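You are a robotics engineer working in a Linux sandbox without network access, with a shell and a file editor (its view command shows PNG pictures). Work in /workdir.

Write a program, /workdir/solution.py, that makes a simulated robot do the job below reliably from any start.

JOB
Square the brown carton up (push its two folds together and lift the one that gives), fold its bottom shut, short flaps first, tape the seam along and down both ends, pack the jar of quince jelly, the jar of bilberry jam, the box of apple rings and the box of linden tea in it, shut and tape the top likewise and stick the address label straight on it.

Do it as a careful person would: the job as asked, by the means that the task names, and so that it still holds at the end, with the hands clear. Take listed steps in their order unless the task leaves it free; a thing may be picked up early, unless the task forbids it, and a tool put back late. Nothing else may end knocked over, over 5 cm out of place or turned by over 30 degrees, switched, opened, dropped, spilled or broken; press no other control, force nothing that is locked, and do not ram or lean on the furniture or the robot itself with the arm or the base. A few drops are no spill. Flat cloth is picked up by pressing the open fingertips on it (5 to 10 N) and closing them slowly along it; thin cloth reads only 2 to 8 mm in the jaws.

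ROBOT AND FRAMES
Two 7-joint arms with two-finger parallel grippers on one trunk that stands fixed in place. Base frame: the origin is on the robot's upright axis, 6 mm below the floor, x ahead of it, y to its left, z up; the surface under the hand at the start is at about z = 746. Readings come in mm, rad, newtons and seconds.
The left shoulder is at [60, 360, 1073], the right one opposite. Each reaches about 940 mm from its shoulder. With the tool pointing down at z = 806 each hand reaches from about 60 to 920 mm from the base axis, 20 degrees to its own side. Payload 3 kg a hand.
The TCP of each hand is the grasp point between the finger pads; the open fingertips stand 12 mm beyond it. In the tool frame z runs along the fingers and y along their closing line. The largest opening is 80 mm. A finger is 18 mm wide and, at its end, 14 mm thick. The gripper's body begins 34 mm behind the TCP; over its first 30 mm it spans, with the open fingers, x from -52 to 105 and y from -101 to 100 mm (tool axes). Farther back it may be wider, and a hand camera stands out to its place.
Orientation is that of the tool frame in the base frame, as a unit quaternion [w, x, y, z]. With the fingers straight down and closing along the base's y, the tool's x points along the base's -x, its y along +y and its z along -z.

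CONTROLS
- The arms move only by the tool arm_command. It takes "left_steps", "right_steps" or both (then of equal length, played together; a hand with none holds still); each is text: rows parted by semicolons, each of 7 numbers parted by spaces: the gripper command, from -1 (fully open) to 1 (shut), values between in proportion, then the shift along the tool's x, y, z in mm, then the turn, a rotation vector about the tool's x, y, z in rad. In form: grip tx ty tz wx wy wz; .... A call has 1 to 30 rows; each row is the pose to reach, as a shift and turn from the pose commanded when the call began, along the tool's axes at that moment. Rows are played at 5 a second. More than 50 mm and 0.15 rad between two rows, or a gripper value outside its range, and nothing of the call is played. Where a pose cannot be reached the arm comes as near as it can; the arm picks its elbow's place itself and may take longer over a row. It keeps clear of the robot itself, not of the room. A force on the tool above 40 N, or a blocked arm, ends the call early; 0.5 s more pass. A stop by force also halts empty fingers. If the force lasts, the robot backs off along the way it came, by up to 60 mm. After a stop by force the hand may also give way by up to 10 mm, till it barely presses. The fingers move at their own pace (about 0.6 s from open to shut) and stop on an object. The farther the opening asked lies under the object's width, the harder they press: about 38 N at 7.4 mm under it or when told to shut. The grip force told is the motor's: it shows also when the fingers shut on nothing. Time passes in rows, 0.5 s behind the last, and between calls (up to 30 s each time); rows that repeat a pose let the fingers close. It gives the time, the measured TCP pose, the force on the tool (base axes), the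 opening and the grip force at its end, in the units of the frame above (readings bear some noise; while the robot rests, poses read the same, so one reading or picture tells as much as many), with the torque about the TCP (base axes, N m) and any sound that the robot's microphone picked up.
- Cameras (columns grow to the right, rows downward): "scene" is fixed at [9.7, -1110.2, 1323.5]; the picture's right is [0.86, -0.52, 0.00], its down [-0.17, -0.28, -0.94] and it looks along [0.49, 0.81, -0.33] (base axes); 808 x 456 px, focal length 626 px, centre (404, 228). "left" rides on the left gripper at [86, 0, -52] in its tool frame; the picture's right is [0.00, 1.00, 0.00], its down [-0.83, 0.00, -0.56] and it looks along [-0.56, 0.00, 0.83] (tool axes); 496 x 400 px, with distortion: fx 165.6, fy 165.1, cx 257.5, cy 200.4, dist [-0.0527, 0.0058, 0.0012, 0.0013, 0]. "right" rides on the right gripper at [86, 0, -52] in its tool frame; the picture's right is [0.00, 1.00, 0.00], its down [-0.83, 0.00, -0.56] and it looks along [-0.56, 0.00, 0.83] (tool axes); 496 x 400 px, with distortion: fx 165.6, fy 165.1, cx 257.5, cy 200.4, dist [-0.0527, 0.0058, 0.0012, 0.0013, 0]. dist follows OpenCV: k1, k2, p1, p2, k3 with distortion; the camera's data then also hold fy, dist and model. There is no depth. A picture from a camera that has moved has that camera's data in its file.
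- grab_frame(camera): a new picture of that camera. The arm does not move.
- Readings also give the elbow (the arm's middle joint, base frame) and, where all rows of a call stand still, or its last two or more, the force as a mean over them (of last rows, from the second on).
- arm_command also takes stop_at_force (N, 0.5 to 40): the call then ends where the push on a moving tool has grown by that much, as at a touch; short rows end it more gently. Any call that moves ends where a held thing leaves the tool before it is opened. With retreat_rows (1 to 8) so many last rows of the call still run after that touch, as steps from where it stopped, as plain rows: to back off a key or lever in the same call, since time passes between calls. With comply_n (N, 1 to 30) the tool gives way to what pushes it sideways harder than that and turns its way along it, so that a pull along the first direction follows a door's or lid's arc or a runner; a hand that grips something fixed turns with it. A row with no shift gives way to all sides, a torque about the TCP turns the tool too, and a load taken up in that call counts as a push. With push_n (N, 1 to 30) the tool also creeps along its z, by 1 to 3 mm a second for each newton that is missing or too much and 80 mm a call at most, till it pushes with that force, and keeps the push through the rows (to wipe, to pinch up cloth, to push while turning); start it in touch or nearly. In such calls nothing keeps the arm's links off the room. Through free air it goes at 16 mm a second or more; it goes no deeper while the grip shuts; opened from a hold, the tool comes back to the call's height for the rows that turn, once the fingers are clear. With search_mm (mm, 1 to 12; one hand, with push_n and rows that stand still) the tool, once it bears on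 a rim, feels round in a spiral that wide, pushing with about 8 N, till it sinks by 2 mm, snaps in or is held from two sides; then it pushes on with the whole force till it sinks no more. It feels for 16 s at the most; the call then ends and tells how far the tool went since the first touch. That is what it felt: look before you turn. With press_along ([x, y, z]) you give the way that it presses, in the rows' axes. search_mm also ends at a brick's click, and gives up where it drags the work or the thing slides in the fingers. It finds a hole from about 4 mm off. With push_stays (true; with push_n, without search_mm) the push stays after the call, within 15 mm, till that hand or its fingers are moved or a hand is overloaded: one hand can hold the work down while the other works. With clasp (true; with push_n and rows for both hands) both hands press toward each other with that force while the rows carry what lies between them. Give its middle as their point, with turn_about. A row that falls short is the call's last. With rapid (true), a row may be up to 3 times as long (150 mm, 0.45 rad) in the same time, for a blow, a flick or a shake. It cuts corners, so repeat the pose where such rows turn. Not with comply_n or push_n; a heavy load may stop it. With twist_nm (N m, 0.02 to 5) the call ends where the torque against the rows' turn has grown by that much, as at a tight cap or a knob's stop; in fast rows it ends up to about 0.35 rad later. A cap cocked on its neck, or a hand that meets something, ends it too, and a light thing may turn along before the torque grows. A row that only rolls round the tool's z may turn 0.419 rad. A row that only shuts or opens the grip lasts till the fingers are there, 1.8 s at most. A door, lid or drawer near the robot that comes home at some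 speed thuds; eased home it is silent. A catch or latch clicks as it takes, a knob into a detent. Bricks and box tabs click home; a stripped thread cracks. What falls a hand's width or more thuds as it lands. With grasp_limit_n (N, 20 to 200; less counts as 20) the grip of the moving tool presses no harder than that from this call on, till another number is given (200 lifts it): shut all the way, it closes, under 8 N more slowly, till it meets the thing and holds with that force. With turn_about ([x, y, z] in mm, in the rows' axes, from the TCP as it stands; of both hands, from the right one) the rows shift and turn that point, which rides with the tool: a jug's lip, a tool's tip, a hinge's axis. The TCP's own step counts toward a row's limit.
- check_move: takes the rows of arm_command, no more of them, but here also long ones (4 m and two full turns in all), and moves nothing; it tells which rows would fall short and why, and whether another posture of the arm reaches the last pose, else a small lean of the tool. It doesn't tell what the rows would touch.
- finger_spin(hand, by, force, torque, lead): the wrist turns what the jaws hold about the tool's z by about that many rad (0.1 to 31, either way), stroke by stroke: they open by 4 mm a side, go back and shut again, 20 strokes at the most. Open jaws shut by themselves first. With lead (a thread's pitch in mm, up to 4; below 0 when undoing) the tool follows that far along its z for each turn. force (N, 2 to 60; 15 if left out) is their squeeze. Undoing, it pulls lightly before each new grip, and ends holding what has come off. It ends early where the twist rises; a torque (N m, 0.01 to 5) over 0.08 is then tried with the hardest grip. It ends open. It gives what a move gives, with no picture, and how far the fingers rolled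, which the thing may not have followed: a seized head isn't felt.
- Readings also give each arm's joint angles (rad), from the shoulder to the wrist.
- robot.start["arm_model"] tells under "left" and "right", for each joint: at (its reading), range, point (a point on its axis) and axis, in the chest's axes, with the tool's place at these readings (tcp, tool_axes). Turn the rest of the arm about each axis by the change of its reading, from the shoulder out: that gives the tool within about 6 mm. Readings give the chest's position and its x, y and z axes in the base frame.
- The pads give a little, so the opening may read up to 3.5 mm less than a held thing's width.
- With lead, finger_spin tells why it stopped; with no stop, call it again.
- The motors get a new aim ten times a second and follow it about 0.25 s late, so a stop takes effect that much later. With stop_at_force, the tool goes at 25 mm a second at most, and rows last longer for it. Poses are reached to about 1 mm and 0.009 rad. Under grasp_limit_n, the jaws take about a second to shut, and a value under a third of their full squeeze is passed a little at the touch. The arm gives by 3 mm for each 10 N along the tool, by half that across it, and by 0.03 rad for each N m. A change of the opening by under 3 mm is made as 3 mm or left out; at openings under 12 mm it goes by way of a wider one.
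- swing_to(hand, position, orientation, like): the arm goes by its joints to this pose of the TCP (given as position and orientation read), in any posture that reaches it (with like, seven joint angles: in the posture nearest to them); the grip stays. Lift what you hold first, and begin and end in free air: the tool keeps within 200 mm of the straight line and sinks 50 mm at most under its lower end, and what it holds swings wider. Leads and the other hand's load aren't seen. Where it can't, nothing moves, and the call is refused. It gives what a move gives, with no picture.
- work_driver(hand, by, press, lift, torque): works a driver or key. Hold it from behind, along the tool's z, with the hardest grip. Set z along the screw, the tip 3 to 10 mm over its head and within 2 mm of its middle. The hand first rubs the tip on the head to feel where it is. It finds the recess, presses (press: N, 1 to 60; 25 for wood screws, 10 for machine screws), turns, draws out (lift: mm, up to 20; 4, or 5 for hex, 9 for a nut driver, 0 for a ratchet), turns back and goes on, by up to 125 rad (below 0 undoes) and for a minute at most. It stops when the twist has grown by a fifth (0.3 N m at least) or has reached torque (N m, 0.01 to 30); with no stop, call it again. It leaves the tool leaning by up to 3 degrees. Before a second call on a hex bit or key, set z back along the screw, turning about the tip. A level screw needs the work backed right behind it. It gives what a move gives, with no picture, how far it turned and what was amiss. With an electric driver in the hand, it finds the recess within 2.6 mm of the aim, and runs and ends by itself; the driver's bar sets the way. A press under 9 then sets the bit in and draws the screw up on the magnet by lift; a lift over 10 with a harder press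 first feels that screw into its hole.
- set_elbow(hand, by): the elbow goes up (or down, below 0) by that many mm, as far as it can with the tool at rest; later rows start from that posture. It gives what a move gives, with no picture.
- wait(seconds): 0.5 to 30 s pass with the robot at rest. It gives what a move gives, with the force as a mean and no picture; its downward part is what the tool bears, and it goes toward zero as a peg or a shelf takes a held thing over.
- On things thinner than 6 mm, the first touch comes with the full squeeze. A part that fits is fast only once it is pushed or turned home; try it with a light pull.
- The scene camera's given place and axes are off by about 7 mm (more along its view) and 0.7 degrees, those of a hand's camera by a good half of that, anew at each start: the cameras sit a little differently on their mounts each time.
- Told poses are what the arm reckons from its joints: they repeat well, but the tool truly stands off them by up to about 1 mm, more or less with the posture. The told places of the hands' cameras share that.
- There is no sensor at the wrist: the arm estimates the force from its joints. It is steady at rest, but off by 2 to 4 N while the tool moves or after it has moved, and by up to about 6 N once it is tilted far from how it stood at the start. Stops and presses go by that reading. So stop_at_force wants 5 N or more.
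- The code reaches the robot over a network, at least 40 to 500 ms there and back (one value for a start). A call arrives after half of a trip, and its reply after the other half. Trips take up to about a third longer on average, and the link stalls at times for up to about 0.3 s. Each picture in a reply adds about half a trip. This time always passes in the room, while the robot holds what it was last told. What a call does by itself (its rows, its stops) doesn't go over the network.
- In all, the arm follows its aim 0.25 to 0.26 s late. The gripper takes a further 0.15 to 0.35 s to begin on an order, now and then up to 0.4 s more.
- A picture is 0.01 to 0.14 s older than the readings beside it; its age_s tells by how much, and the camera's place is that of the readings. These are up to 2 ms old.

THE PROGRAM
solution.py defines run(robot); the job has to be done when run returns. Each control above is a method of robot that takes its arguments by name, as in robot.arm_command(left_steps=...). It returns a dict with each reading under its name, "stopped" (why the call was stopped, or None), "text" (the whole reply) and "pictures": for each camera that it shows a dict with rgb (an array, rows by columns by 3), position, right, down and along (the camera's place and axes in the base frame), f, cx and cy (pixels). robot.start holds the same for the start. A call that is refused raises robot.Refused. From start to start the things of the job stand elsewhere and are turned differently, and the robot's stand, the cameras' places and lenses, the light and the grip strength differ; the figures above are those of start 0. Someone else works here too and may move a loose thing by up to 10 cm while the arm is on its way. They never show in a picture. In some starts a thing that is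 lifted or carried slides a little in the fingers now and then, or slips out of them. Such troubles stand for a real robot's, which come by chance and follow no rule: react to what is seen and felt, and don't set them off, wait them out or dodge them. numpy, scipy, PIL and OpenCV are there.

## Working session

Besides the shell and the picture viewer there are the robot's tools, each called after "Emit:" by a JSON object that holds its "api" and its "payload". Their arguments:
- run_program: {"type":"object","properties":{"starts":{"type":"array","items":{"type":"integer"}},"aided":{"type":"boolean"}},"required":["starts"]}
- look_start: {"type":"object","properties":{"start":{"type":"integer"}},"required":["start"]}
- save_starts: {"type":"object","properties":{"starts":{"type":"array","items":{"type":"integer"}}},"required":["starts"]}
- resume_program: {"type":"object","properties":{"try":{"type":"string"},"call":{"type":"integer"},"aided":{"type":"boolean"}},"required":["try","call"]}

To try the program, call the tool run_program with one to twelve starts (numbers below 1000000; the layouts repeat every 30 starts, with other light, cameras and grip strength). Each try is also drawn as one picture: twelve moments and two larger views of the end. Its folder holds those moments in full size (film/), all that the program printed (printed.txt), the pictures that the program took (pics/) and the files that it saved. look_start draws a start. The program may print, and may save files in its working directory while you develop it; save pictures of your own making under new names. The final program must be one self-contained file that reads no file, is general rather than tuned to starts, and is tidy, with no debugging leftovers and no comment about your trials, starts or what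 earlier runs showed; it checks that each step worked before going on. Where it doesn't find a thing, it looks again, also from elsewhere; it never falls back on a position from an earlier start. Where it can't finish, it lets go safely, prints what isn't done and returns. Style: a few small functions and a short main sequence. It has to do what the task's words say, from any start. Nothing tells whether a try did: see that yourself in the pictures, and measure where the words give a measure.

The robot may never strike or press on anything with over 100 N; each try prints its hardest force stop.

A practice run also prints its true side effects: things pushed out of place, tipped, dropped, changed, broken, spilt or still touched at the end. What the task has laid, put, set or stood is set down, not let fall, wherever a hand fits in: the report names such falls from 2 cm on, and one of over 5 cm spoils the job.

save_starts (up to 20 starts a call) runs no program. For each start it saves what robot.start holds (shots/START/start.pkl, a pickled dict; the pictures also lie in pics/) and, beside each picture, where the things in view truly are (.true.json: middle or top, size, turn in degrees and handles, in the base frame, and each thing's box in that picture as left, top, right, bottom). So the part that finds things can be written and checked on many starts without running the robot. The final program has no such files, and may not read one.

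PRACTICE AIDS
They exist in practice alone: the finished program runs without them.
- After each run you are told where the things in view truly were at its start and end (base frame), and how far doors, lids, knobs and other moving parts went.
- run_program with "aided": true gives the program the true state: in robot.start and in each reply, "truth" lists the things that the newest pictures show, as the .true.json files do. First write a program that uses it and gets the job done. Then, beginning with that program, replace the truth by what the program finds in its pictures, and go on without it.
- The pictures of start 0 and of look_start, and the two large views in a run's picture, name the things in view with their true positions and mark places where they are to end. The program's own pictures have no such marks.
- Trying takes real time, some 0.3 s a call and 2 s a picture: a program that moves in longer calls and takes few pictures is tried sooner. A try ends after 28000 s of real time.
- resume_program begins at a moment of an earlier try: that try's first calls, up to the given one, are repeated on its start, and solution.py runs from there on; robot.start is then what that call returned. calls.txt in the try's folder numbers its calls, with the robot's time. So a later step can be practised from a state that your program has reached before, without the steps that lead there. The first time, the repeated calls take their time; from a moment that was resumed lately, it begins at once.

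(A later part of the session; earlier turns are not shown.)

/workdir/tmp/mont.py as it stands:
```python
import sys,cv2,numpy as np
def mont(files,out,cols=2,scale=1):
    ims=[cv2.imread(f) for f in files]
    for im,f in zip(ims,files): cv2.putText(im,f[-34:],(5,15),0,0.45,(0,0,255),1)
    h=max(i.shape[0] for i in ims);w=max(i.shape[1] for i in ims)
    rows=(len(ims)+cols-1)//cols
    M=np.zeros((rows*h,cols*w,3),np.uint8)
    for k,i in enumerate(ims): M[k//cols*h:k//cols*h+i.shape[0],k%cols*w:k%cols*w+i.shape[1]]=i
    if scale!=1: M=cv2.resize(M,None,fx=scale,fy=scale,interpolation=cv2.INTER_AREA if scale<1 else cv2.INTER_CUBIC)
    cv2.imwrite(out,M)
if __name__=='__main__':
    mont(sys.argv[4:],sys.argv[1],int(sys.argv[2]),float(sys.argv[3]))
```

View /workdir/tmp/a.png

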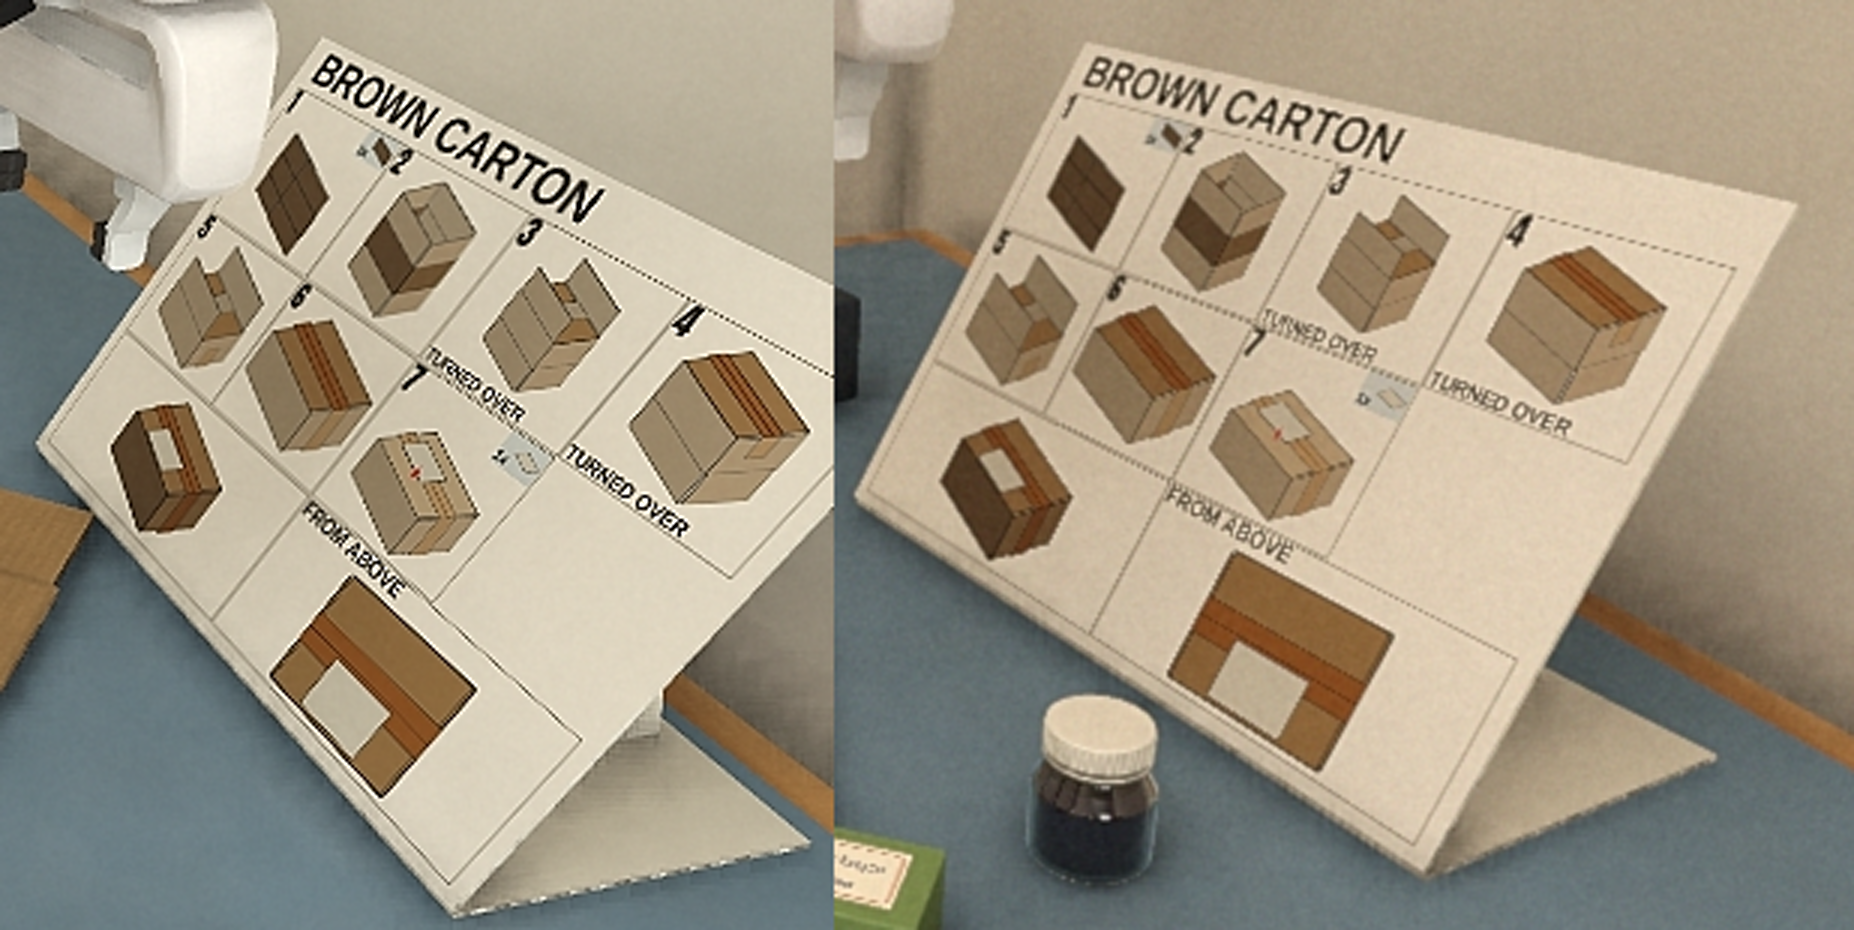

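```bash
cd /workdir && cat > tmp/truth.py <<'E'
import json,pickle,numpy as np
def truth(s):
    T={}
    for c in ['scene','left','right']:
        for t in json.load(open(f'/workdir/shots/{s}/pics/000_{c}.true.json'))['things']: T[t['name']]=t
    return T
E
python3 - <<'E'
import sys; sys.path.insert(0,'/workdir/tmp')
from truth import *
import cv2
def proj(p,P):
    d=P-p['position']; x=d@p['right'];y=d@p['down'];z=d@p['along']
    ok=z>1; z=np.where(ok,z,1)
    x=x/z;y=y/z
    if 'dist' in p:
        k1,k2,p1,p2,k3=p['dist'];r2=x*x+y*y; ok&=r2<5
        f=1+k1*r2+k2*r2*r2
        x,y=x*f+2*p1*x*y+p2*(r2+2*x*x),y*f+p1*(r2+2*y*y)+2*p2*x*y
    u=p['cx']+p['f']*x;v=p['cy']+p.get('fy',p['f'])*y
    return np.where(ok,u,-1),np.where(ok,v,-1)
tiles=[]
for s in range(30):
    T=truth(s); d=pickle.load(open(f'/workdir/shots/{s}/start.pkl','rb'))
    z=[t['foot_top_z'][0] for n,t in T.items() if n.startswith('jar')][0]
    ci=T.get('brown carton inside'); g=T.get('blue tape gun')
    print(s,z,'carton',ci and (ci['top'],ci['yaw']),'gun',g and (g['centre'],g['yaw']),'L',d['left_position'],'R',d['right_position'],d['chest position'],sorted(n for n in T if 'carton' not in n and n not in('jar of quince jelly','jar of bilberry jam','box of apple rings','box of linden tea','address label','label feeder','leaflet','blue tape gun')))
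    X,Y=np.meshgrid(np.arange(1150,100,-4.),np.arange(750,-850,-4.),indexing='ij')
    P=np.stack([X,Y,np.full_like(X,z)],-1)
    o=[]
    for c in ['left','right']:
        u,v=proj(d['pictures'][c],P)
        o.append(cv2.remap(d['pictures'][c]['rgb'],u.astype('f4'),v.astype('f4'),cv2.INTER_LINEAR))
    mid=(d['left_position'][1]+d['right_position'][1])/2
    im=np.where((Y>mid)[...,None],o[0],o[1])[...,::-1].copy()
    cv2.putText(im,str(s),(5,20),0,0.7,(0,0,255),2)
    tiles.append(im)
cv2.imwrite('/workdir/tmp/m.png',np.vstack([np.hstack(tiles[i*5:i*5+5]) for i in range(6)]))
E
```

```text
0 746.0 carton ([677.0, 18.0, 834.0], -94.0) gun None L [604.1, 252.6, 1071.8] R [602.4, -179.7, 1074.4] [-0.0, 0.1, 1073.1] []
1 740.0 carton ([475.0, -2.0, 829.0], -94.0) gun None L [467.3, 228.0, 1084.6] R [460.8, -243.9, 1018.1] [-0.3, -0.2, 1072.8] []
2 750.0 carton ([470.0, -115.0, 838.0], 2.0) gun None L [616.0, 218.9, 1042.6] R [517.7, -229.8, 1060.1] [-0.0, -0.1, 1073.0] []
3 748.0 carton ([424.0, 85.0, 836.0], -50.0) gun None L [434.8, 331.5, 1081.2] R [616.9, -119.8, 1021.2] [0.1, -0.1, 1072.9] []
4 733.0 carton ([355.0, 40.0, 821.0], -78.0) gun None L [435.7, 283.7, 1023.2] R [587.0, -250.9, 1063.8] [-0.1, 0.0, 1073.1] []
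5 733.0 carton ([511.0, 136.0, 822.0], -88.0) gun None L [498.1, 338.4, 1056.2] R [406.3, -58.4, 1055.9] [0.1, 0.1, 1073.1] []
6 739.0 carton ([545.0, 99.0, 828.0], -120.0) gun ([613.0, -446.0, 768.0], 16.0) L [555.9, 365.0, 1003.9] R [628.8, -195.7, 1053.1] [0.0, 0.0, 1073.0] []
7 740.0 carton ([464.0, 176.0, 828.0], -113.0) gun None L [417.0, 384.3, 1076.1] R [570.5, -6.3, 1020.1] [-0.1, 0.3, 1073.0] []
8 747.0 carton ([497.0, 32.0, 836.0], -109.0) gun None L [490.9, 207.9, 1070.0] R [603.5, -225.5, 1089.0] [0.2, 0.2, 1072.9] []
9 749.0 carton ([485.0, 45.0, 838.0], -102.0) gun ([496.0, -491.0, 778.0], 1.0) L [569.5, 353.0, 1037.4] R [492.4, -213.7, 1020.6] [0.1, -0.1, 1073.1] []
10 741.0 carton ([534.0, -18.0, 829.0], -107.0) gun None L [657.2, 208.2, 1082.4] R [517.3, -296.5, 1048.8] [-0.2, -0.0, 1072.9] []
11 732.0 carton ([377.0, 68.0, 820.0], -72.0) gun None L [502.6, 268.9, 1031.7] R [593.4, -170.9, 1054.4] [-0.3, -0.1, 1072.7] []
12 731.0 carton ([440.0, 9.0, 820.0], -80.0) gun None L [546.0, 330.0, 1067.7] R [638.0, -183.3, 1002.3] [-0.0, 0.1, 1073.0] []
13 742.0 carton ([564.0, -68.0, 831.0], -110.0) gun None L [498.2, 141.3, 1048.2] R [572.0, -285.0, 1104.0] [-0.1, -0.1, 1072.9] []
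14 745.0 carton ([389.0, 78.0, 834.0], -91.0) gun None L [576.4, 261.5, 1064.5] R [500.5, -201.5, 1063.2] [0.1, -0.0, 1072.9] []
15 741.0 carton ([567.0, 17.0, 829.0], -91.0) gun None L [608.8, 338.1, 1037.6] R [499.2, -225.4, 1048.4] [0.0, 0.0, 1073.0] []
16 741.0 carton ([568.0, 1.0, 829.0], -69.0) gun None L [524.7, 219.1, 1081.3] R [575.1, -261.6, 1039.5] [-0.0, -0.1, 1073.1] []
17 736.0 carton ([428.0, 164.0, 824.0], -90.0) gun None L [426.5, 394.1, 1088.5] R [591.3, 7.1, 1066.3] [-0.1, -0.1, 1072.9] []
18 745.0 carton ([431.0, 25.0, 834.0], -85.0) gun None L [502.3, 220.9, 1056.2] R [637.5, -237.5, 1094.4] [-0.1, -0.2, 1073.0] []
19 737.0 carton ([440.0, 61.0, 826.0], -88.0) gun ([532.0, -435.0, 766.0], 7.0) L [529.9, 255.9, 1094.1] R [593.7, -204.4, 993.4] [0.0, 0.1, 1073.0] []
20 730.0 carton ([441.0, 89.0, 819.0], -89.0) gun None L [442.0, 378.6, 1040.1] R [408.1, -44.6, 1057.3] [-0.1, -0.0, 1073.0] []
21 733.0 carton ([474.0, 58.0, 822.0], -95.0) gun None L [593.3, 343.4, 1066.7] R [498.3, -157.1, 1074.9] [-0.2, 0.1, 1073.0] []
22 745.0 carton ([486.0, 45.0, 833.0], -93.0) gun None L [467.6, 301.7, 1022.0] R [515.4, -141.7, 1034.8] [0.2, 0.1, 1072.9] []
23 737.0 carton ([411.0, 74.0, 826.0], -94.0) gun None L [551.7, 369.0, 1000.4] R [502.3, -167.0, 1087.0] [-0.2, -0.1, 1072.7] []
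24 745.0 carton ([373.0, 6.0, 834.0], -3.0) gun ([476.0, -439.0, 774.0], -8.0) L [541.7, 313.1, 1100.3] R [515.3, -125.9, 1035.5] [0.1, -0.1, 1073.0] []
25 743.0 carton ([482.0, 52.0, 832.0], -95.0) gun None L [590.4, 243.5, 1022.9] R [555.7, -240.5, 1072.7] [-0.0, -0.1, 1073.0] []
26 744.0 carton ([390.0, 11.0, 832.0], -88.0) gun ([485.0, -484.0, 773.0], 7.0) L [557.6, 267.6, 1071.6] R [558.3, -222.9, 1035.9] [0.1, -0.0, 1073.0] []
27 734.0 carton ([520.0, 95.0, 822.0], -91.0) gun None L [577.6, 342.1, 1043.8] R [408.5, -48.3, 1070.9] [0.0, 0.0, 1073.0] []
28 746.0 carton ([481.0, 112.0, 835.0], -120.0) gun None L [477.5, 312.8, 1004.9] R [563.8, -144.4, 1075.9] [0.0, -0.1, 1073.0] []
29 740.0 carton ([504.0, 88.0, 828.0], -100.0) gun ([675.0, -396.0, 769.0], 4.0) L [474.1, 245.0, 1099.3] R [655.8, -160.5, 1002.8] [-0.0, -0.1, 1073.0] []
```

View /workdir/tmp/m.png

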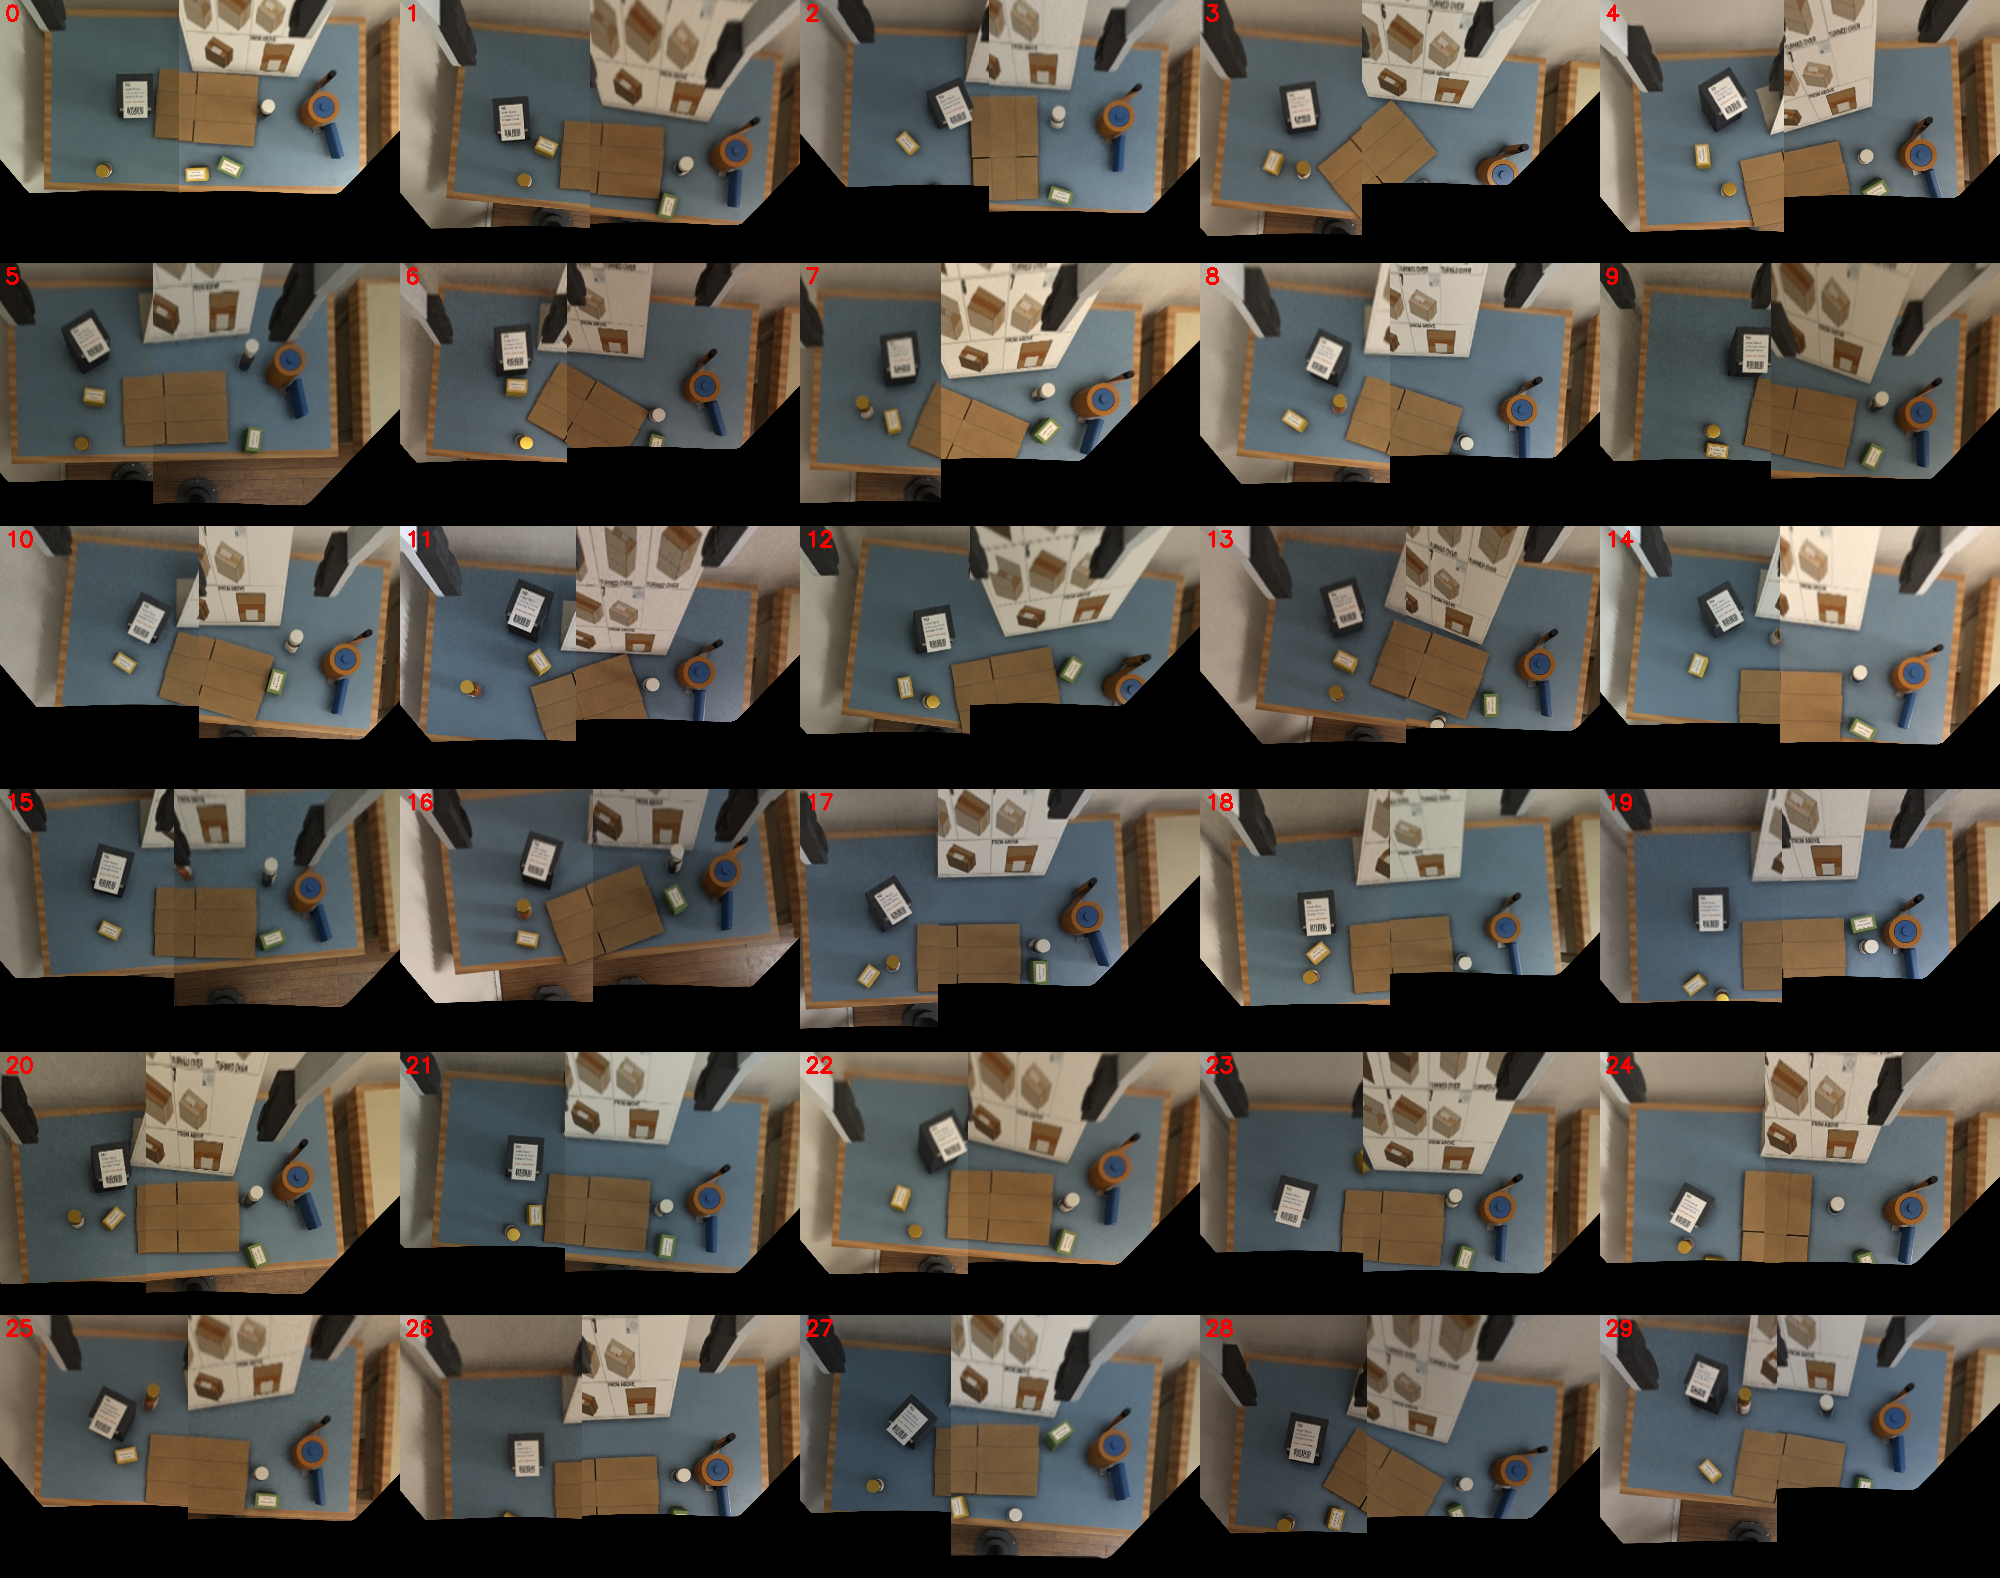

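```bash
cd /workdir && mkdir -p dev && cat > dev/lib0.py <<'E'
import numpy as np, cv2, json
from scipy.spatial.transform import Rotation as Rot, Slerp
np.set_printoptions(precision=1, suppress=True, linewidth=200)
A = lambda *v: np.array(v, float)
X, Y, Z = np.eye(3)
def unit(v): v = np.asarray(v, float); return v / np.linalg.norm(v)
def rot(axis, deg): return Rot.from_rotvec(unit(axis) * np.radians(deg)).as_matrix()
def tool(z, x):
    z = unit(z); x = unit(np.asarray(x, float) - z * (z @ np.asarray(x, float)))
    return np.column_stack([x, np.cross(z, x), z])
DOWN = tool(-Z, -X)
def pose(p, R):
    T = np.eye(4); T[:3, :3] = R; T[:3, 3] = p; return T
inv = np.linalg.inv
def between(a, b, t):
    w = Rot.from_matrix(a[:3, :3].T @ b[:3, :3]).as_rotvec()
    return pose(a[:3, 3] + t * (b[:3, 3] - a[:3, 3]), a[:3, :3] @ Rot.from_rotvec(w * t).as_matrix())
def gapcmd(g): return float(np.clip(1 - g / 40, -1, 1))
CAM = pose([86, 0, -52], np.column_stack([[0, 1, 0], [-0.8274, 0, -0.5616], [-0.5616, 0, 0.8274]]))
def campose(eye, at, down):
    z = unit(np.asarray(at, float) - eye); d = unit(np.asarray(down, float) - z * (z @ np.asarray(down, float)))
    T = pose(eye, np.column_stack([np.cross(d, z), d, z])) @ inv(CAM)
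    T[:3, :3] = Rot.from_matrix(T[:3, :3]).as_matrix()
    return T
class Bot:
    def __init__(s, robot):
        s.r = robot; s.last = robot.start; s.truth = {}; s.n = 0
        s.cmd = {h: s.meas(h) for h in ('left', 'right')}
        s.gap = {h: (s.last[h + '_finger_gap'] if s.last[h + '_finger_force'] < 5 else 0) for h in s.cmd}
        s.note(robot.start)
    def note(s, r):
        if 'left_position' in r: s.last = r
        for t in r.get('truth', []) or []: s.truth[t['name']] = t
        return r
    def call(s, name, **k):
        s.n += 1
        return s.note(getattr(s.r, name)(**k))
    def meas(s, h):
        w, x, y, z = s.last[h + '_orientation']
        return pose(s.last[h + '_position'], Rot.from_quat([x, y, z, w]).as_matrix())
    def force(s, h): return np.array(s.last[h + '_force'])
    def log(s, tag, hands=('left', 'right')):
        r = s.last
        print(f"[{s.n}] t={r['time_s']} {tag}", 'STOP ' + str(r['stopped']) if r['stopped'] else '')
        for h in hands:
            e = inv(s.cmd[h]) @ s.meas(h)
            print('     ', h[0], r[h + '_position'], 'err', s.meas(h)[:3, 3] - s.cmd[h][:3, 3], round(np.degrees(Rot.from_matrix(e[:3, :3]).magnitude()), 1), 'F', r[h + '_force'], 'T', r[h + '_torque'], 'gap', r[h + '_finger_gap'], r[h + '_finger_force'], 'q', [round(q, 2) for q in r[h + '_joint angles']])
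        extra = [l for l in r['text'].split('\n') if not l.startswith(('left_', 'right_', 'chest', 'time_s', 'truth'))]
        if extra: print('      ##', ' | '.join(extra)[:600])
    def move(s, left=None, right=None, v=200, w=40, lg=None, rg=None, tag='', hold=0, **k):
        way = {h: (list(p) if isinstance(p, list) else [p]) for h, p in (('left', left), ('right', right)) if p is not None}
        if lg is not None: s.gap['left'] = lg
        if rg is not None: s.gap['right'] = rg
        m = max([len(p) for p in way.values()] or [1])
        for h, g in (('left', lg), ('right', rg)):
            if g is not None and h not in way: way[h] = [s.cmd[h]]
        for h in way: way[h] = [s.cmd[h]] + way[h] + [way[h][-1]] * (m - len(way[h]))
        rows = {h: [] for h in way}
        for i in range(m):
            n = 1
            for h in way:
                d = inv(way[h][i]) @ way[h][i + 1]
                n = max(n, int(np.ceil(np.linalg.norm(d[:3, 3]) / (v / 5) - 1e-6)), int(np.ceil(np.degrees(Rot.from_matrix(d[:3, :3]).magnitude()) / (w / 5) - 1e-6)))
            for h in way: rows[h] += [between(way[h][i], way[h][i + 1], (j + 1) / n) for j in range(n)]
        for h in way: rows[h] += [rows[h][-1]] * hold
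        N = len(next(iter(rows.values())))
        for a in range(0, N, 30):
            args = {}
            for h in rows:
                t = []
                for T in rows[h][a:a + 30]:
                    d = inv(s.cmd[h]) @ T
                    t.append('%.3f ' % gapcmd(s.gap[h]) + ' '.join('%.2f' % x for x in d[:3, 3]) + ' ' + ' '.join('%.5f' % x for x in Rot.from_matrix(d[:3, :3]).as_rotvec()))
                args[h + '_steps'] = '; '.join(t)
            r = s.call('arm_command', **args, **k)
            for h in rows: s.cmd[h] = rows[h][min(a + 30, N) - 1]
            s.log(tag, list(rows))
            if r['stopped'] or 'push_n' in k or 'comply_n' in k:
                for h in rows: s.cmd[h] = s.meas(h)
            if r['stopped']: break
        return r
    def swing(s, h, T, like=None):
        x, y, z, w = Rot.from_matrix(T[:3, :3]).as_quat()
        k = {} if like is None else {'like': [float(q) for q in like]}
        r = s.call('swing_to', hand=h, position=[float(v) for v in T[:3, 3]], orientation=[w, x, y, z], **k)
        s.cmd[h] = T
        s.log('swing', [h])
        if r['stopped']: s.cmd[h] = s.meas(h)
        return r
    def by(s, h, d): return pose(s.cmd[h][:3, 3] + d, s.cmd[h][:3, :3])
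    def look(s, cam):
        s.truth_now = {}
        r = s.call('grab_frame', camera=cam)
        s.truth_now = {t['name']: t for t in r.get('truth', []) or []}
        print(f'[{s.n}] look', cam)
        return r['pictures'][cam]
    def state(s, cam='scene'):
        s.look(cam)
        print('      ', {n.replace('brown carton ', ''): t['now'] for n, t in s.truth_now.items() if 'now' in t})
        for n in ('brown carton', 'brown carton inside'):
            if n in s.truth_now: print('      ', {k: v for k, v in s.truth_now[n].items() if k != 'box'})
E
cat > dev/e1.py <<'E'
def run(robot):
    b = Bot(robot)
    print(robot.start.keys(), type(robot.start.get('truth')))
    g = A(*b.truth['blue tape gun']['centre']); print(b.truth['blue tape gun'])
    f = A(*b.truth['address label']['centre'])
    views = [(g + A(0, 0, 200), g, X), (g + A(90, 0, 130), g + A(90, 0, 0), X), (g + A(70, 110, 110), g + A(70, 0, 0), -Y), (g + A(70, -150, 110), g + A(70, 0, 0), Y),(g + A(-40, 120, 110), g + A(-20, 0, 0), -Y), (g + A(130, 70, 100), g + A(110, -20, 0), -Y)]
    for e, a, d in views:
        T = campose(e, a, d)
        b.move(right=[pose(T[:3,3]+A(0,0,60),T[:3,:3]),T]); b.look('right')
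        print(b.truth_now.get('blue tape gun'), [n for n in b.truth_now if 'carton' not in n])
        b.move(right=b.by('right',A(0,0,60)))
    print(b.last['text'])
    for e, a, d in [(f + A(0, 0, 160), f, X), (f + A(-150, 0, 50), f, X), (f + A(-50, 140, 50), f+A(-30,0,0), -Y)]:
        T = campose(e, a, d)
        b.move(left=[pose(T[:3,3]+A(0,0,60),T[:3,:3]),T]); b.look('left')
        b.move(left=b.by('left',A(0,0,60)))
E
cat > mk.sh <<'E'
#!/bin/bash
cd /workdir; cat "$@" > solution.py; python3 -m py_compile solution.py
E
chmod +x mk.sh; ./mk.sh dev/lib0.py dev/e1.py
```

```text
(no output)
```

Emit:
{"api": "run_program", "payload": {"starts": [19], "aided": true}}

```text
start 19: the program ran to its end; ended at 34 s after 27 calls; force stops 0; side effects: none; picture: runs/003_start19/film.png
truly, at the start (base frame, mm): jar of quince jelly middle [327.0, 259.0, 768.0], turned 126.0 degrees; brown carton inside top [440.0, 61.0, 826.0], turned -88.0 degrees; jar of bilberry jam middle [518.0, -306.0, 768.0], turned -172.0 degrees; box of apple rings middle [599.0, -288.0, 757.0], turned 12.0 degrees; box of linden tea middle [373.0, 360.0, 755.0], turned -141.0 degrees; address label middle [614.0, 296.0, 812.0], turned -88.0 degrees; brown carton right top flap middle [580.0, -140.0, 742.0], turned to -0.0 degrees (shut 90.0, open 0.0); brown carton back top flap middle [583.0, -105.0, 749.0], turned to 0.0 degrees (shut 90.0, open 0.0); brown carton right wall middle [490.0, -143.0, 742.0], turned to 2.0 degrees (shut 90.0, open 0.0); brown carton back wall middle [490.0, -108.0, 749.0], turned to 178.0 degrees (shut 90.0, open 0.0); blue tape gun middle [532.0, -435.0, 766.0], turned 7.0 degrees; brown carton right bottom flap middle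 [401.0, -145.0, 742.0], turned to -0.0 degrees (shut 90.0, open 0.0); brown carton back bottom flap middle [396.0, -110.0, 749.0], turned to 0.0 degrees (shut 90.0, open 0.0); label feeder middle [639.0, 297.0, 775.0], turned -88.0 degrees; leaflet middle [877.0, -62.0, 870.0], turned -88.0 degrees; brown carton front top flap middle [579.0, 65.0, 739.0], turned to 0.0 degrees (shut 90.0, open 0.0)
truly, at the end (base frame, mm): brown carton middle [485.0, 62.0, 739.0], turned -88.0 degrees; jar of quince jelly middle [327.0, 259.0, 768.0], turned 126.0 degrees; brown carton inside top [440.0, 61.0, 826.0], turned -88.0 degrees; jar of bilberry jam middle [518.0, -306.0, 768.0], turned -172.0 degrees; box of apple rings middle [599.0, -288.0, 757.0], turned 12.0 degrees; box of linden tea middle [373.0, 360.0, 755.0], turned -141.0 degrees; address label middle [614.0, 296.0, 812.0], turned -88.0 degrees; label feeder middle [639.0, 297.0, 775.0], turned -88.0 degrees; blue tape gun middle [532.0, -435.0, 766.0], turned 7.0 degrees; brown carton left top flap middle [574.0, 100.0, 746.0], turned to 0.0 degrees (shut 90.0, open 0.0); brown carton left wall middle [484.0, 97.0, 746.0], turned to 2.0 degrees (shut 90.0, open 0.0); brown carton front top flap middle [579.0, 65.0, 739.0], turned to 0.0 degrees (shut 90.0, open 0.0); brown carton left bottom flap middle [394.0, 95.0, 746.0], turned to 0.0 degrees (shut 90.0, open 0.0); brown carton front bottom flap middle [391.0, 60.0, 739.0], turned to 0.0 degrees (shut 90.0, open 0.0)
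truly, parts that move: brown carton right top flap turns from 90 (shut) to 0 (open) degrees: -0 at the start, -0 to -0 on the way, -0 at the end; brown carton back top flap turns from 90 (shut) to 0 (open) degrees: 0 at the start, 0 to 0 on the way, 0 at the end; brown carton right wall turns from 90 (shut) to 0 (open) degrees: 2 at the start, 2 to 2 on the way, 2 at the end; brown carton back wall turns from 90 (shut) to 0 (open) degrees: 178 at the start, 178 to 178 on the way, 178 at the end; brown carton right bottom flap turns from 90 (shut) to 0 (open) degrees: -0 at the start, -0 to -0 on the way, -0 at the end; brown carton back bottom flap turns from 90 (shut) to 0 (open) degrees: 0 at the start, 0 to 0 on the way, 0 at the end; brown carton front top flap turns from 90 (shut) to 0 (open) degrees: 0 at the start, 0 to 0 on the way, 0 at the end; brown carton left top flap turns from 90 (shut) to 0 (open) degrees: 0 at the start, 0 to 0 on the way, 0 at the end
 972.1] err [ -98.7 -165.3   86. ] 88.3 F [1.1, -1.0, 1.4] T [0.06, 0.03, 0.02] gap 80.0 0.0 q [0.45, 1.34, -1.66, 1.67, 1.28, 2.11, 1.82]
      ## right joints allow a turn about the tool's z of: [0.175, -5.76]
time_s: 20.2
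left_position: [530.1, 255.7, 1093.9]
left_orientation: [0.0, 0.001, 1.0, -0.001]
left_force: [-0.2, 0.2, -1.0]
left_torque: [-0.14, -0.11, 0.17]
left_finger_gap: 80.0
left_finger_force: 0.0
left_joint angles: [0.119, -0.216, 0.094, 2.251, 0.023, 1.107, 0.197]
left_elbow: [71.0, 351.0, 1399.0]
right_position: [555.3, -622.2, 972.1]
right_orientation: [-0.222, 0.97, 0.035, -0.091]
right_force: [1.1, -1.0, 1.4]
right_torque: [0.06, 0.03, 0.02]
right_finger_gap: 80.0
right_finger_force: 0.0
right_joint angles: [0.45, 1.337, -1.656, 1.67, 1.278, 2.114, 1.817]
right_elbow: [371.0, -301.1, 1153.1]
right joints allow a turn about the tool's z of: [0.175, -5.76]
chest position: [0.1, 0.1, 1073.0]
chest axes: [[1.0, 0.0, -0.0001], [0.0, 1.0, 0.0], [0.0001, 0.0, 1.0]]
[19] t=22.4  
      l [656.4, 295.6, 880.4] err [ 0.4 -0.4 -0.3] 0.2 F [-1.2, -0.2, 0.3] T [-0.23, -0.31, 0.01] gap 80.0 0.1 q [0.06, 0.76, 0.04, 1.4, 0.03, 1.58, 0.09]
      ## left joints allow a turn about the tool's z of: [4.189, -2.269]
[20] look left
[21] t=23.5  
      l [656.2, 295.7, 940.5] err [ 0.2 -0.3 -0.2] 0.3 F [-2.0, -1.1, -1.5] T [-0.04, -0.16, -0.01] gap 80.0 0.0 q [0.06, 0.68, 0.04, 1.37, 0.03, 1.68, 0.09]
      ## left joints allow a turn about the tool's z of: [4.189, -2.094]
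[22] t=28.0  
      l [564.2, 295.2, 872.2] err [ 0.3 -0.8 -0.7] 0.2 F [-0.9, -0.4, 1.1] T [-0.03, -0.16, 0.12] gap 80.0 0.1 q [1.58, 0.8, -1.22, 2.44, 2.19, 0.41, -1.42]
      ## left joints allow a turn about the tool's z of: [2.793, -4.538]
[23] look left
[24] t=29.1  
      l [564.1, 295.4, 932.2] err [ 0.2 -0.6 -0.7] 0.2 F [0.9, 0.1, 0.0] T [-0.17, 0.13, -0.11] gap 80.0 0.0 q [1.71, 0.61, -1.37, 2.48, 1.92, 0.28, -1.29]
      ## left joints allow a turn about the tool's z of: [2.793, -4.538]
[25] t=32.5  
      l [561.4, 335.5, 867.7] err [-0.2 -0.2 -0.2] 0.1 F [-1.5, -0.2, 0.7] T [0.1, -0.18, 0.01] gap 80.0 0.0 q [1.17, 0.69, -1.29, 2.42, 1.71, 1.21, -2.97]
      ## left joints allow a turn about the tool's z of: [0.698, -5.061]
[26] look left
[27] t=33.6  
      l [561.8, 335.8, 927.5] err [ 0.2  0.1 -0.4] 0.2 F [-0.4, 0.1, -1.0] T [-0.17, -0.14, -0.16] gap 80.0 0.1 q [1.35, 0.61, -1.5, 2.44, 1.57, 1.2, -2.86]
      ## left joints allow a turn about the tool's z of: [0.698, -4.887]
```

```bash
cd /workdir; ls runs/003_start19 runs/003_start19/pics; head -30 runs/003_start19/printed.txt; head -5 runs/003_start19/calls.txt | cut -c1-300
```

```text
runs/003_start19:
calls.txt
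film
film.png
pics
printed.txt
solution.py

runs/003_start19/pics:
000_left.json
000_left.png
000_right.json
000_right.png
000_scene.json
000_scene.png
002_right.json
002_right.png
005_right.json
005_right.png
009_right.json
009_right.png
013_right.json
013_right.png
016_right.json
016_right.png
020_right.json
020_right.png
023_left.json
023_left.png
027_left.json
027_left.png
030_left.json
030_left.png
dict_keys(['stopped', 'text', 'time_s', 'left_position', 'left_orientation', 'left_force', 'left_torque', 'left_finger_gap', 'left_finger_force', 'left_joint angles', 'left_elbow', 'right_position', 'right_orientation', 'right_force', 'right_torque', 'right_finger_gap', 'right_finger_force', 'right_joint angles', 'right_elbow', 'chest position', 'chest axes', 'truth', 'pictures', 'arm_model']) <class 'list'>
{'name': 'blue tape gun', 'centre': [532.0, -435.0, 766.0], 'size': [307.0, 125.0, 58.0], 'yaw': 7.0, 'tilt': 0, 'foot_top_z': [737.0, 795.0], 'handles': [[441.0, -462.0, 766.0]]}
[1] t=2.2  
      r [573.4, -435.5, 874.9] err [-0.6 -0.5  0.2] 0.1 F [0.5, -0.3, 2.7] T [0.0, -0.06, 0.0] gap 80.0 0.0 q [-0.04, 0.53, -0.09, 1.82, -0.03, 1.39, -0.12]
      ## right joints allow a turn about the tool's z of: [2.793, -4.189]
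[2] look right
{'name': 'blue tape gun', 'centre': [532.0, -435.0, 766.0], 'size': [307.0, 125.0, 58.0], 'yaw': 7.0, 'tilt': 0, 'foot_top_z': [737.0, 795.0], 'handles': [[441.0, -462.0, 766.0]]} ['jar of quince jelly', 'jar of bilberry jam', 'box of apple rings', 'box of linden tea', 'address label', 'blue tape gun', 'label feeder']
[3] t=3.3  
      r [573.5, -435.2, 934.4] err [-0.5 -0.2 -0.3] 0.2 F [2.0, 0.3, 1.8] T [-0.05, 0.05, 0.08] gap 80.0 0.0 q [-0.04, 0.43, -0.09, 1.8, -0.04, 1.5, -0.12]
      ## right joints allow a turn about the tool's z of: [2.269, -3.665]
[4] t=4.9  
      r [664.3, -434.9, 805.8] err [0.3 0.1 1.1] 0.1 F [0.2, -0.9, 3.7] T [0.2, -0.11, -0.09] gap 80.0 0.0 q [-0.05, 0.91, -0.07, 1.34, -0.01, 1.49, -0.11]
      ## right joints allow a turn about the tool's z of: [2.443, -3.84]
[5] look right
{'name': 'blue tape gun', 'centre': [532.0, -435.0, 766.0], 'size': [307.0, 125.0, 58.0], 'yaw': 7.0, 'tilt': 0, 'foot_top_z': [737.0, 795.0], 'handles': [[441.0, -462.0, 766.0]]} ['jar of quince jelly', 'jar of bilberry jam', 'box of apple rings', 'box of linden tea', 'address label', 'blue tape gun', 'label feeder']
[6] t=6.0  
      r [663.7, -435.0, 864.8] err [-0.3  0.   0.1] 0.3 F [0.8, 0.2, 2.1] T [0.06, 0.02, -0.05] gap 80.0 0.2 q [-0.05, 0.81, -0.07, 1.35, -0.01, 1.57, -0.11]
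      ## right joints allow a turn about the tool's z of: [2.443, -3.84]
[7] t=9.5  
      r [602.3, -419.3, 840.5] err [ 0.3 -0.1 -0.6] 0.4 F [0.8, -0.8, -0.2] T [-0.04, 0.23, 0.07] gap 80.0 0.0 q [0.32, 0.4, -0.39, 2.25, -0.08, 0.51, 1.61]
      ## right joints allow a turn about the tool's z of: [1.222, -5.76]
[8] look right
{'name': 'blue tape gun', 'centre': [532.0, -435.0, 766.0], 'size': [307.0, 125.0, 58.0], 'yaw': 7.0, 'tilt': 0, 'foot_top_z': [737.0, 795.0], 'handles': [[441.0, -462.0, 766.0]]} ['jar of quince jelly', 'jar of bilberry jam', 'box of apple rings', 'box of linden tea', 'address label', 'blue tape gun', 'label feeder']
[9] t=10.7  
      r [601.8, -419.8, 901.0] err [-0.2 -0.6 -0.1] 0.3 F [-0.3, -0.1, -1.1] T [0.0, 0.34, 0.06] gap 80.0 0.0 q [0.35, 0.26, -0.42, 2.25, -0.13, 0.64, 1.62]
      ## right joints allow a turn about the tool's z of: [1.222, -5.411]
[10] t=13.9  
      r [601.3, -450.6, 909.0] err [-0.7 35.9 53.2] 95.9 F [0.2, 0.6, 1.4] T [-0.09, 0.09, -0.11] gap 80.0 0.1 q [0.96, 1.72, -1.77, 1.87, 1.46, 2.0, 2.07]
      ## right hand out of reach, approached as far as the arm can: row 12 (row 12: joint 2, 7 at its end (1 is at the shoulder); short by 3.0 mm and 0.175 rad) | right joints allow a turn about the tool's z of: [0.0, -5.76]
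[11] look right
1 2.2 s arm_command
2 2.2 s grab_frame
3 3.3 s arm_command
4 4.9 s arm_command
5 5.0 s grab_frame
```

View /workdir/runs/003_start19/film.png

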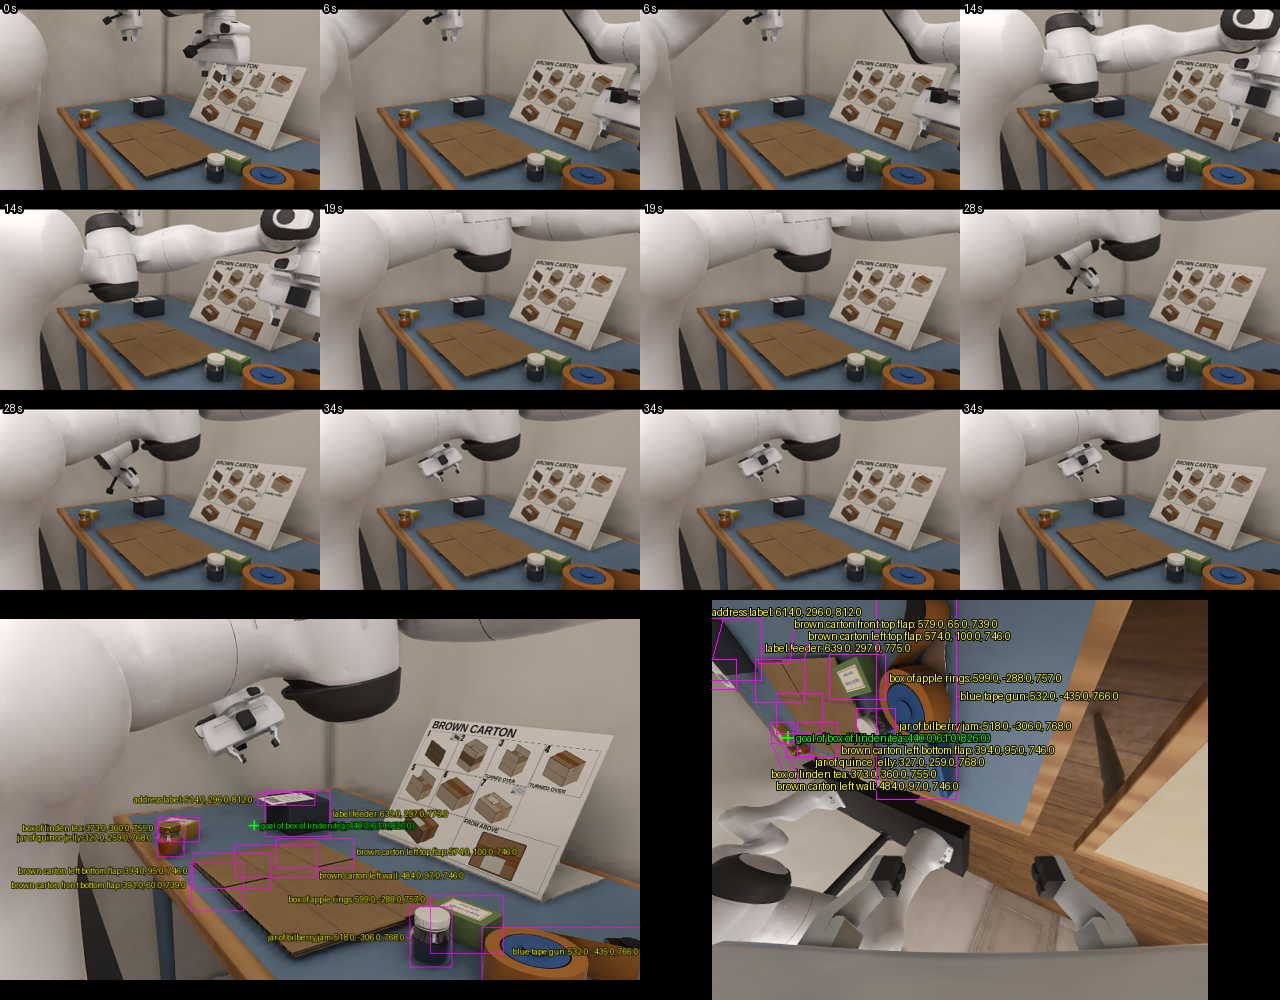

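```bash
cd /workdir && P=runs/003_start19/pics; python3 tmp/mont.py tmp/m.png 2 2 $P/002_right.png $P/005_right.png $P/009_right.png $P/013_right.png;  python3 tmp/mont.py tmp/a.png 3 1.3 $P/023_left.png $P/027_left.png $P/030_left.png
```

```text
(no output)
```

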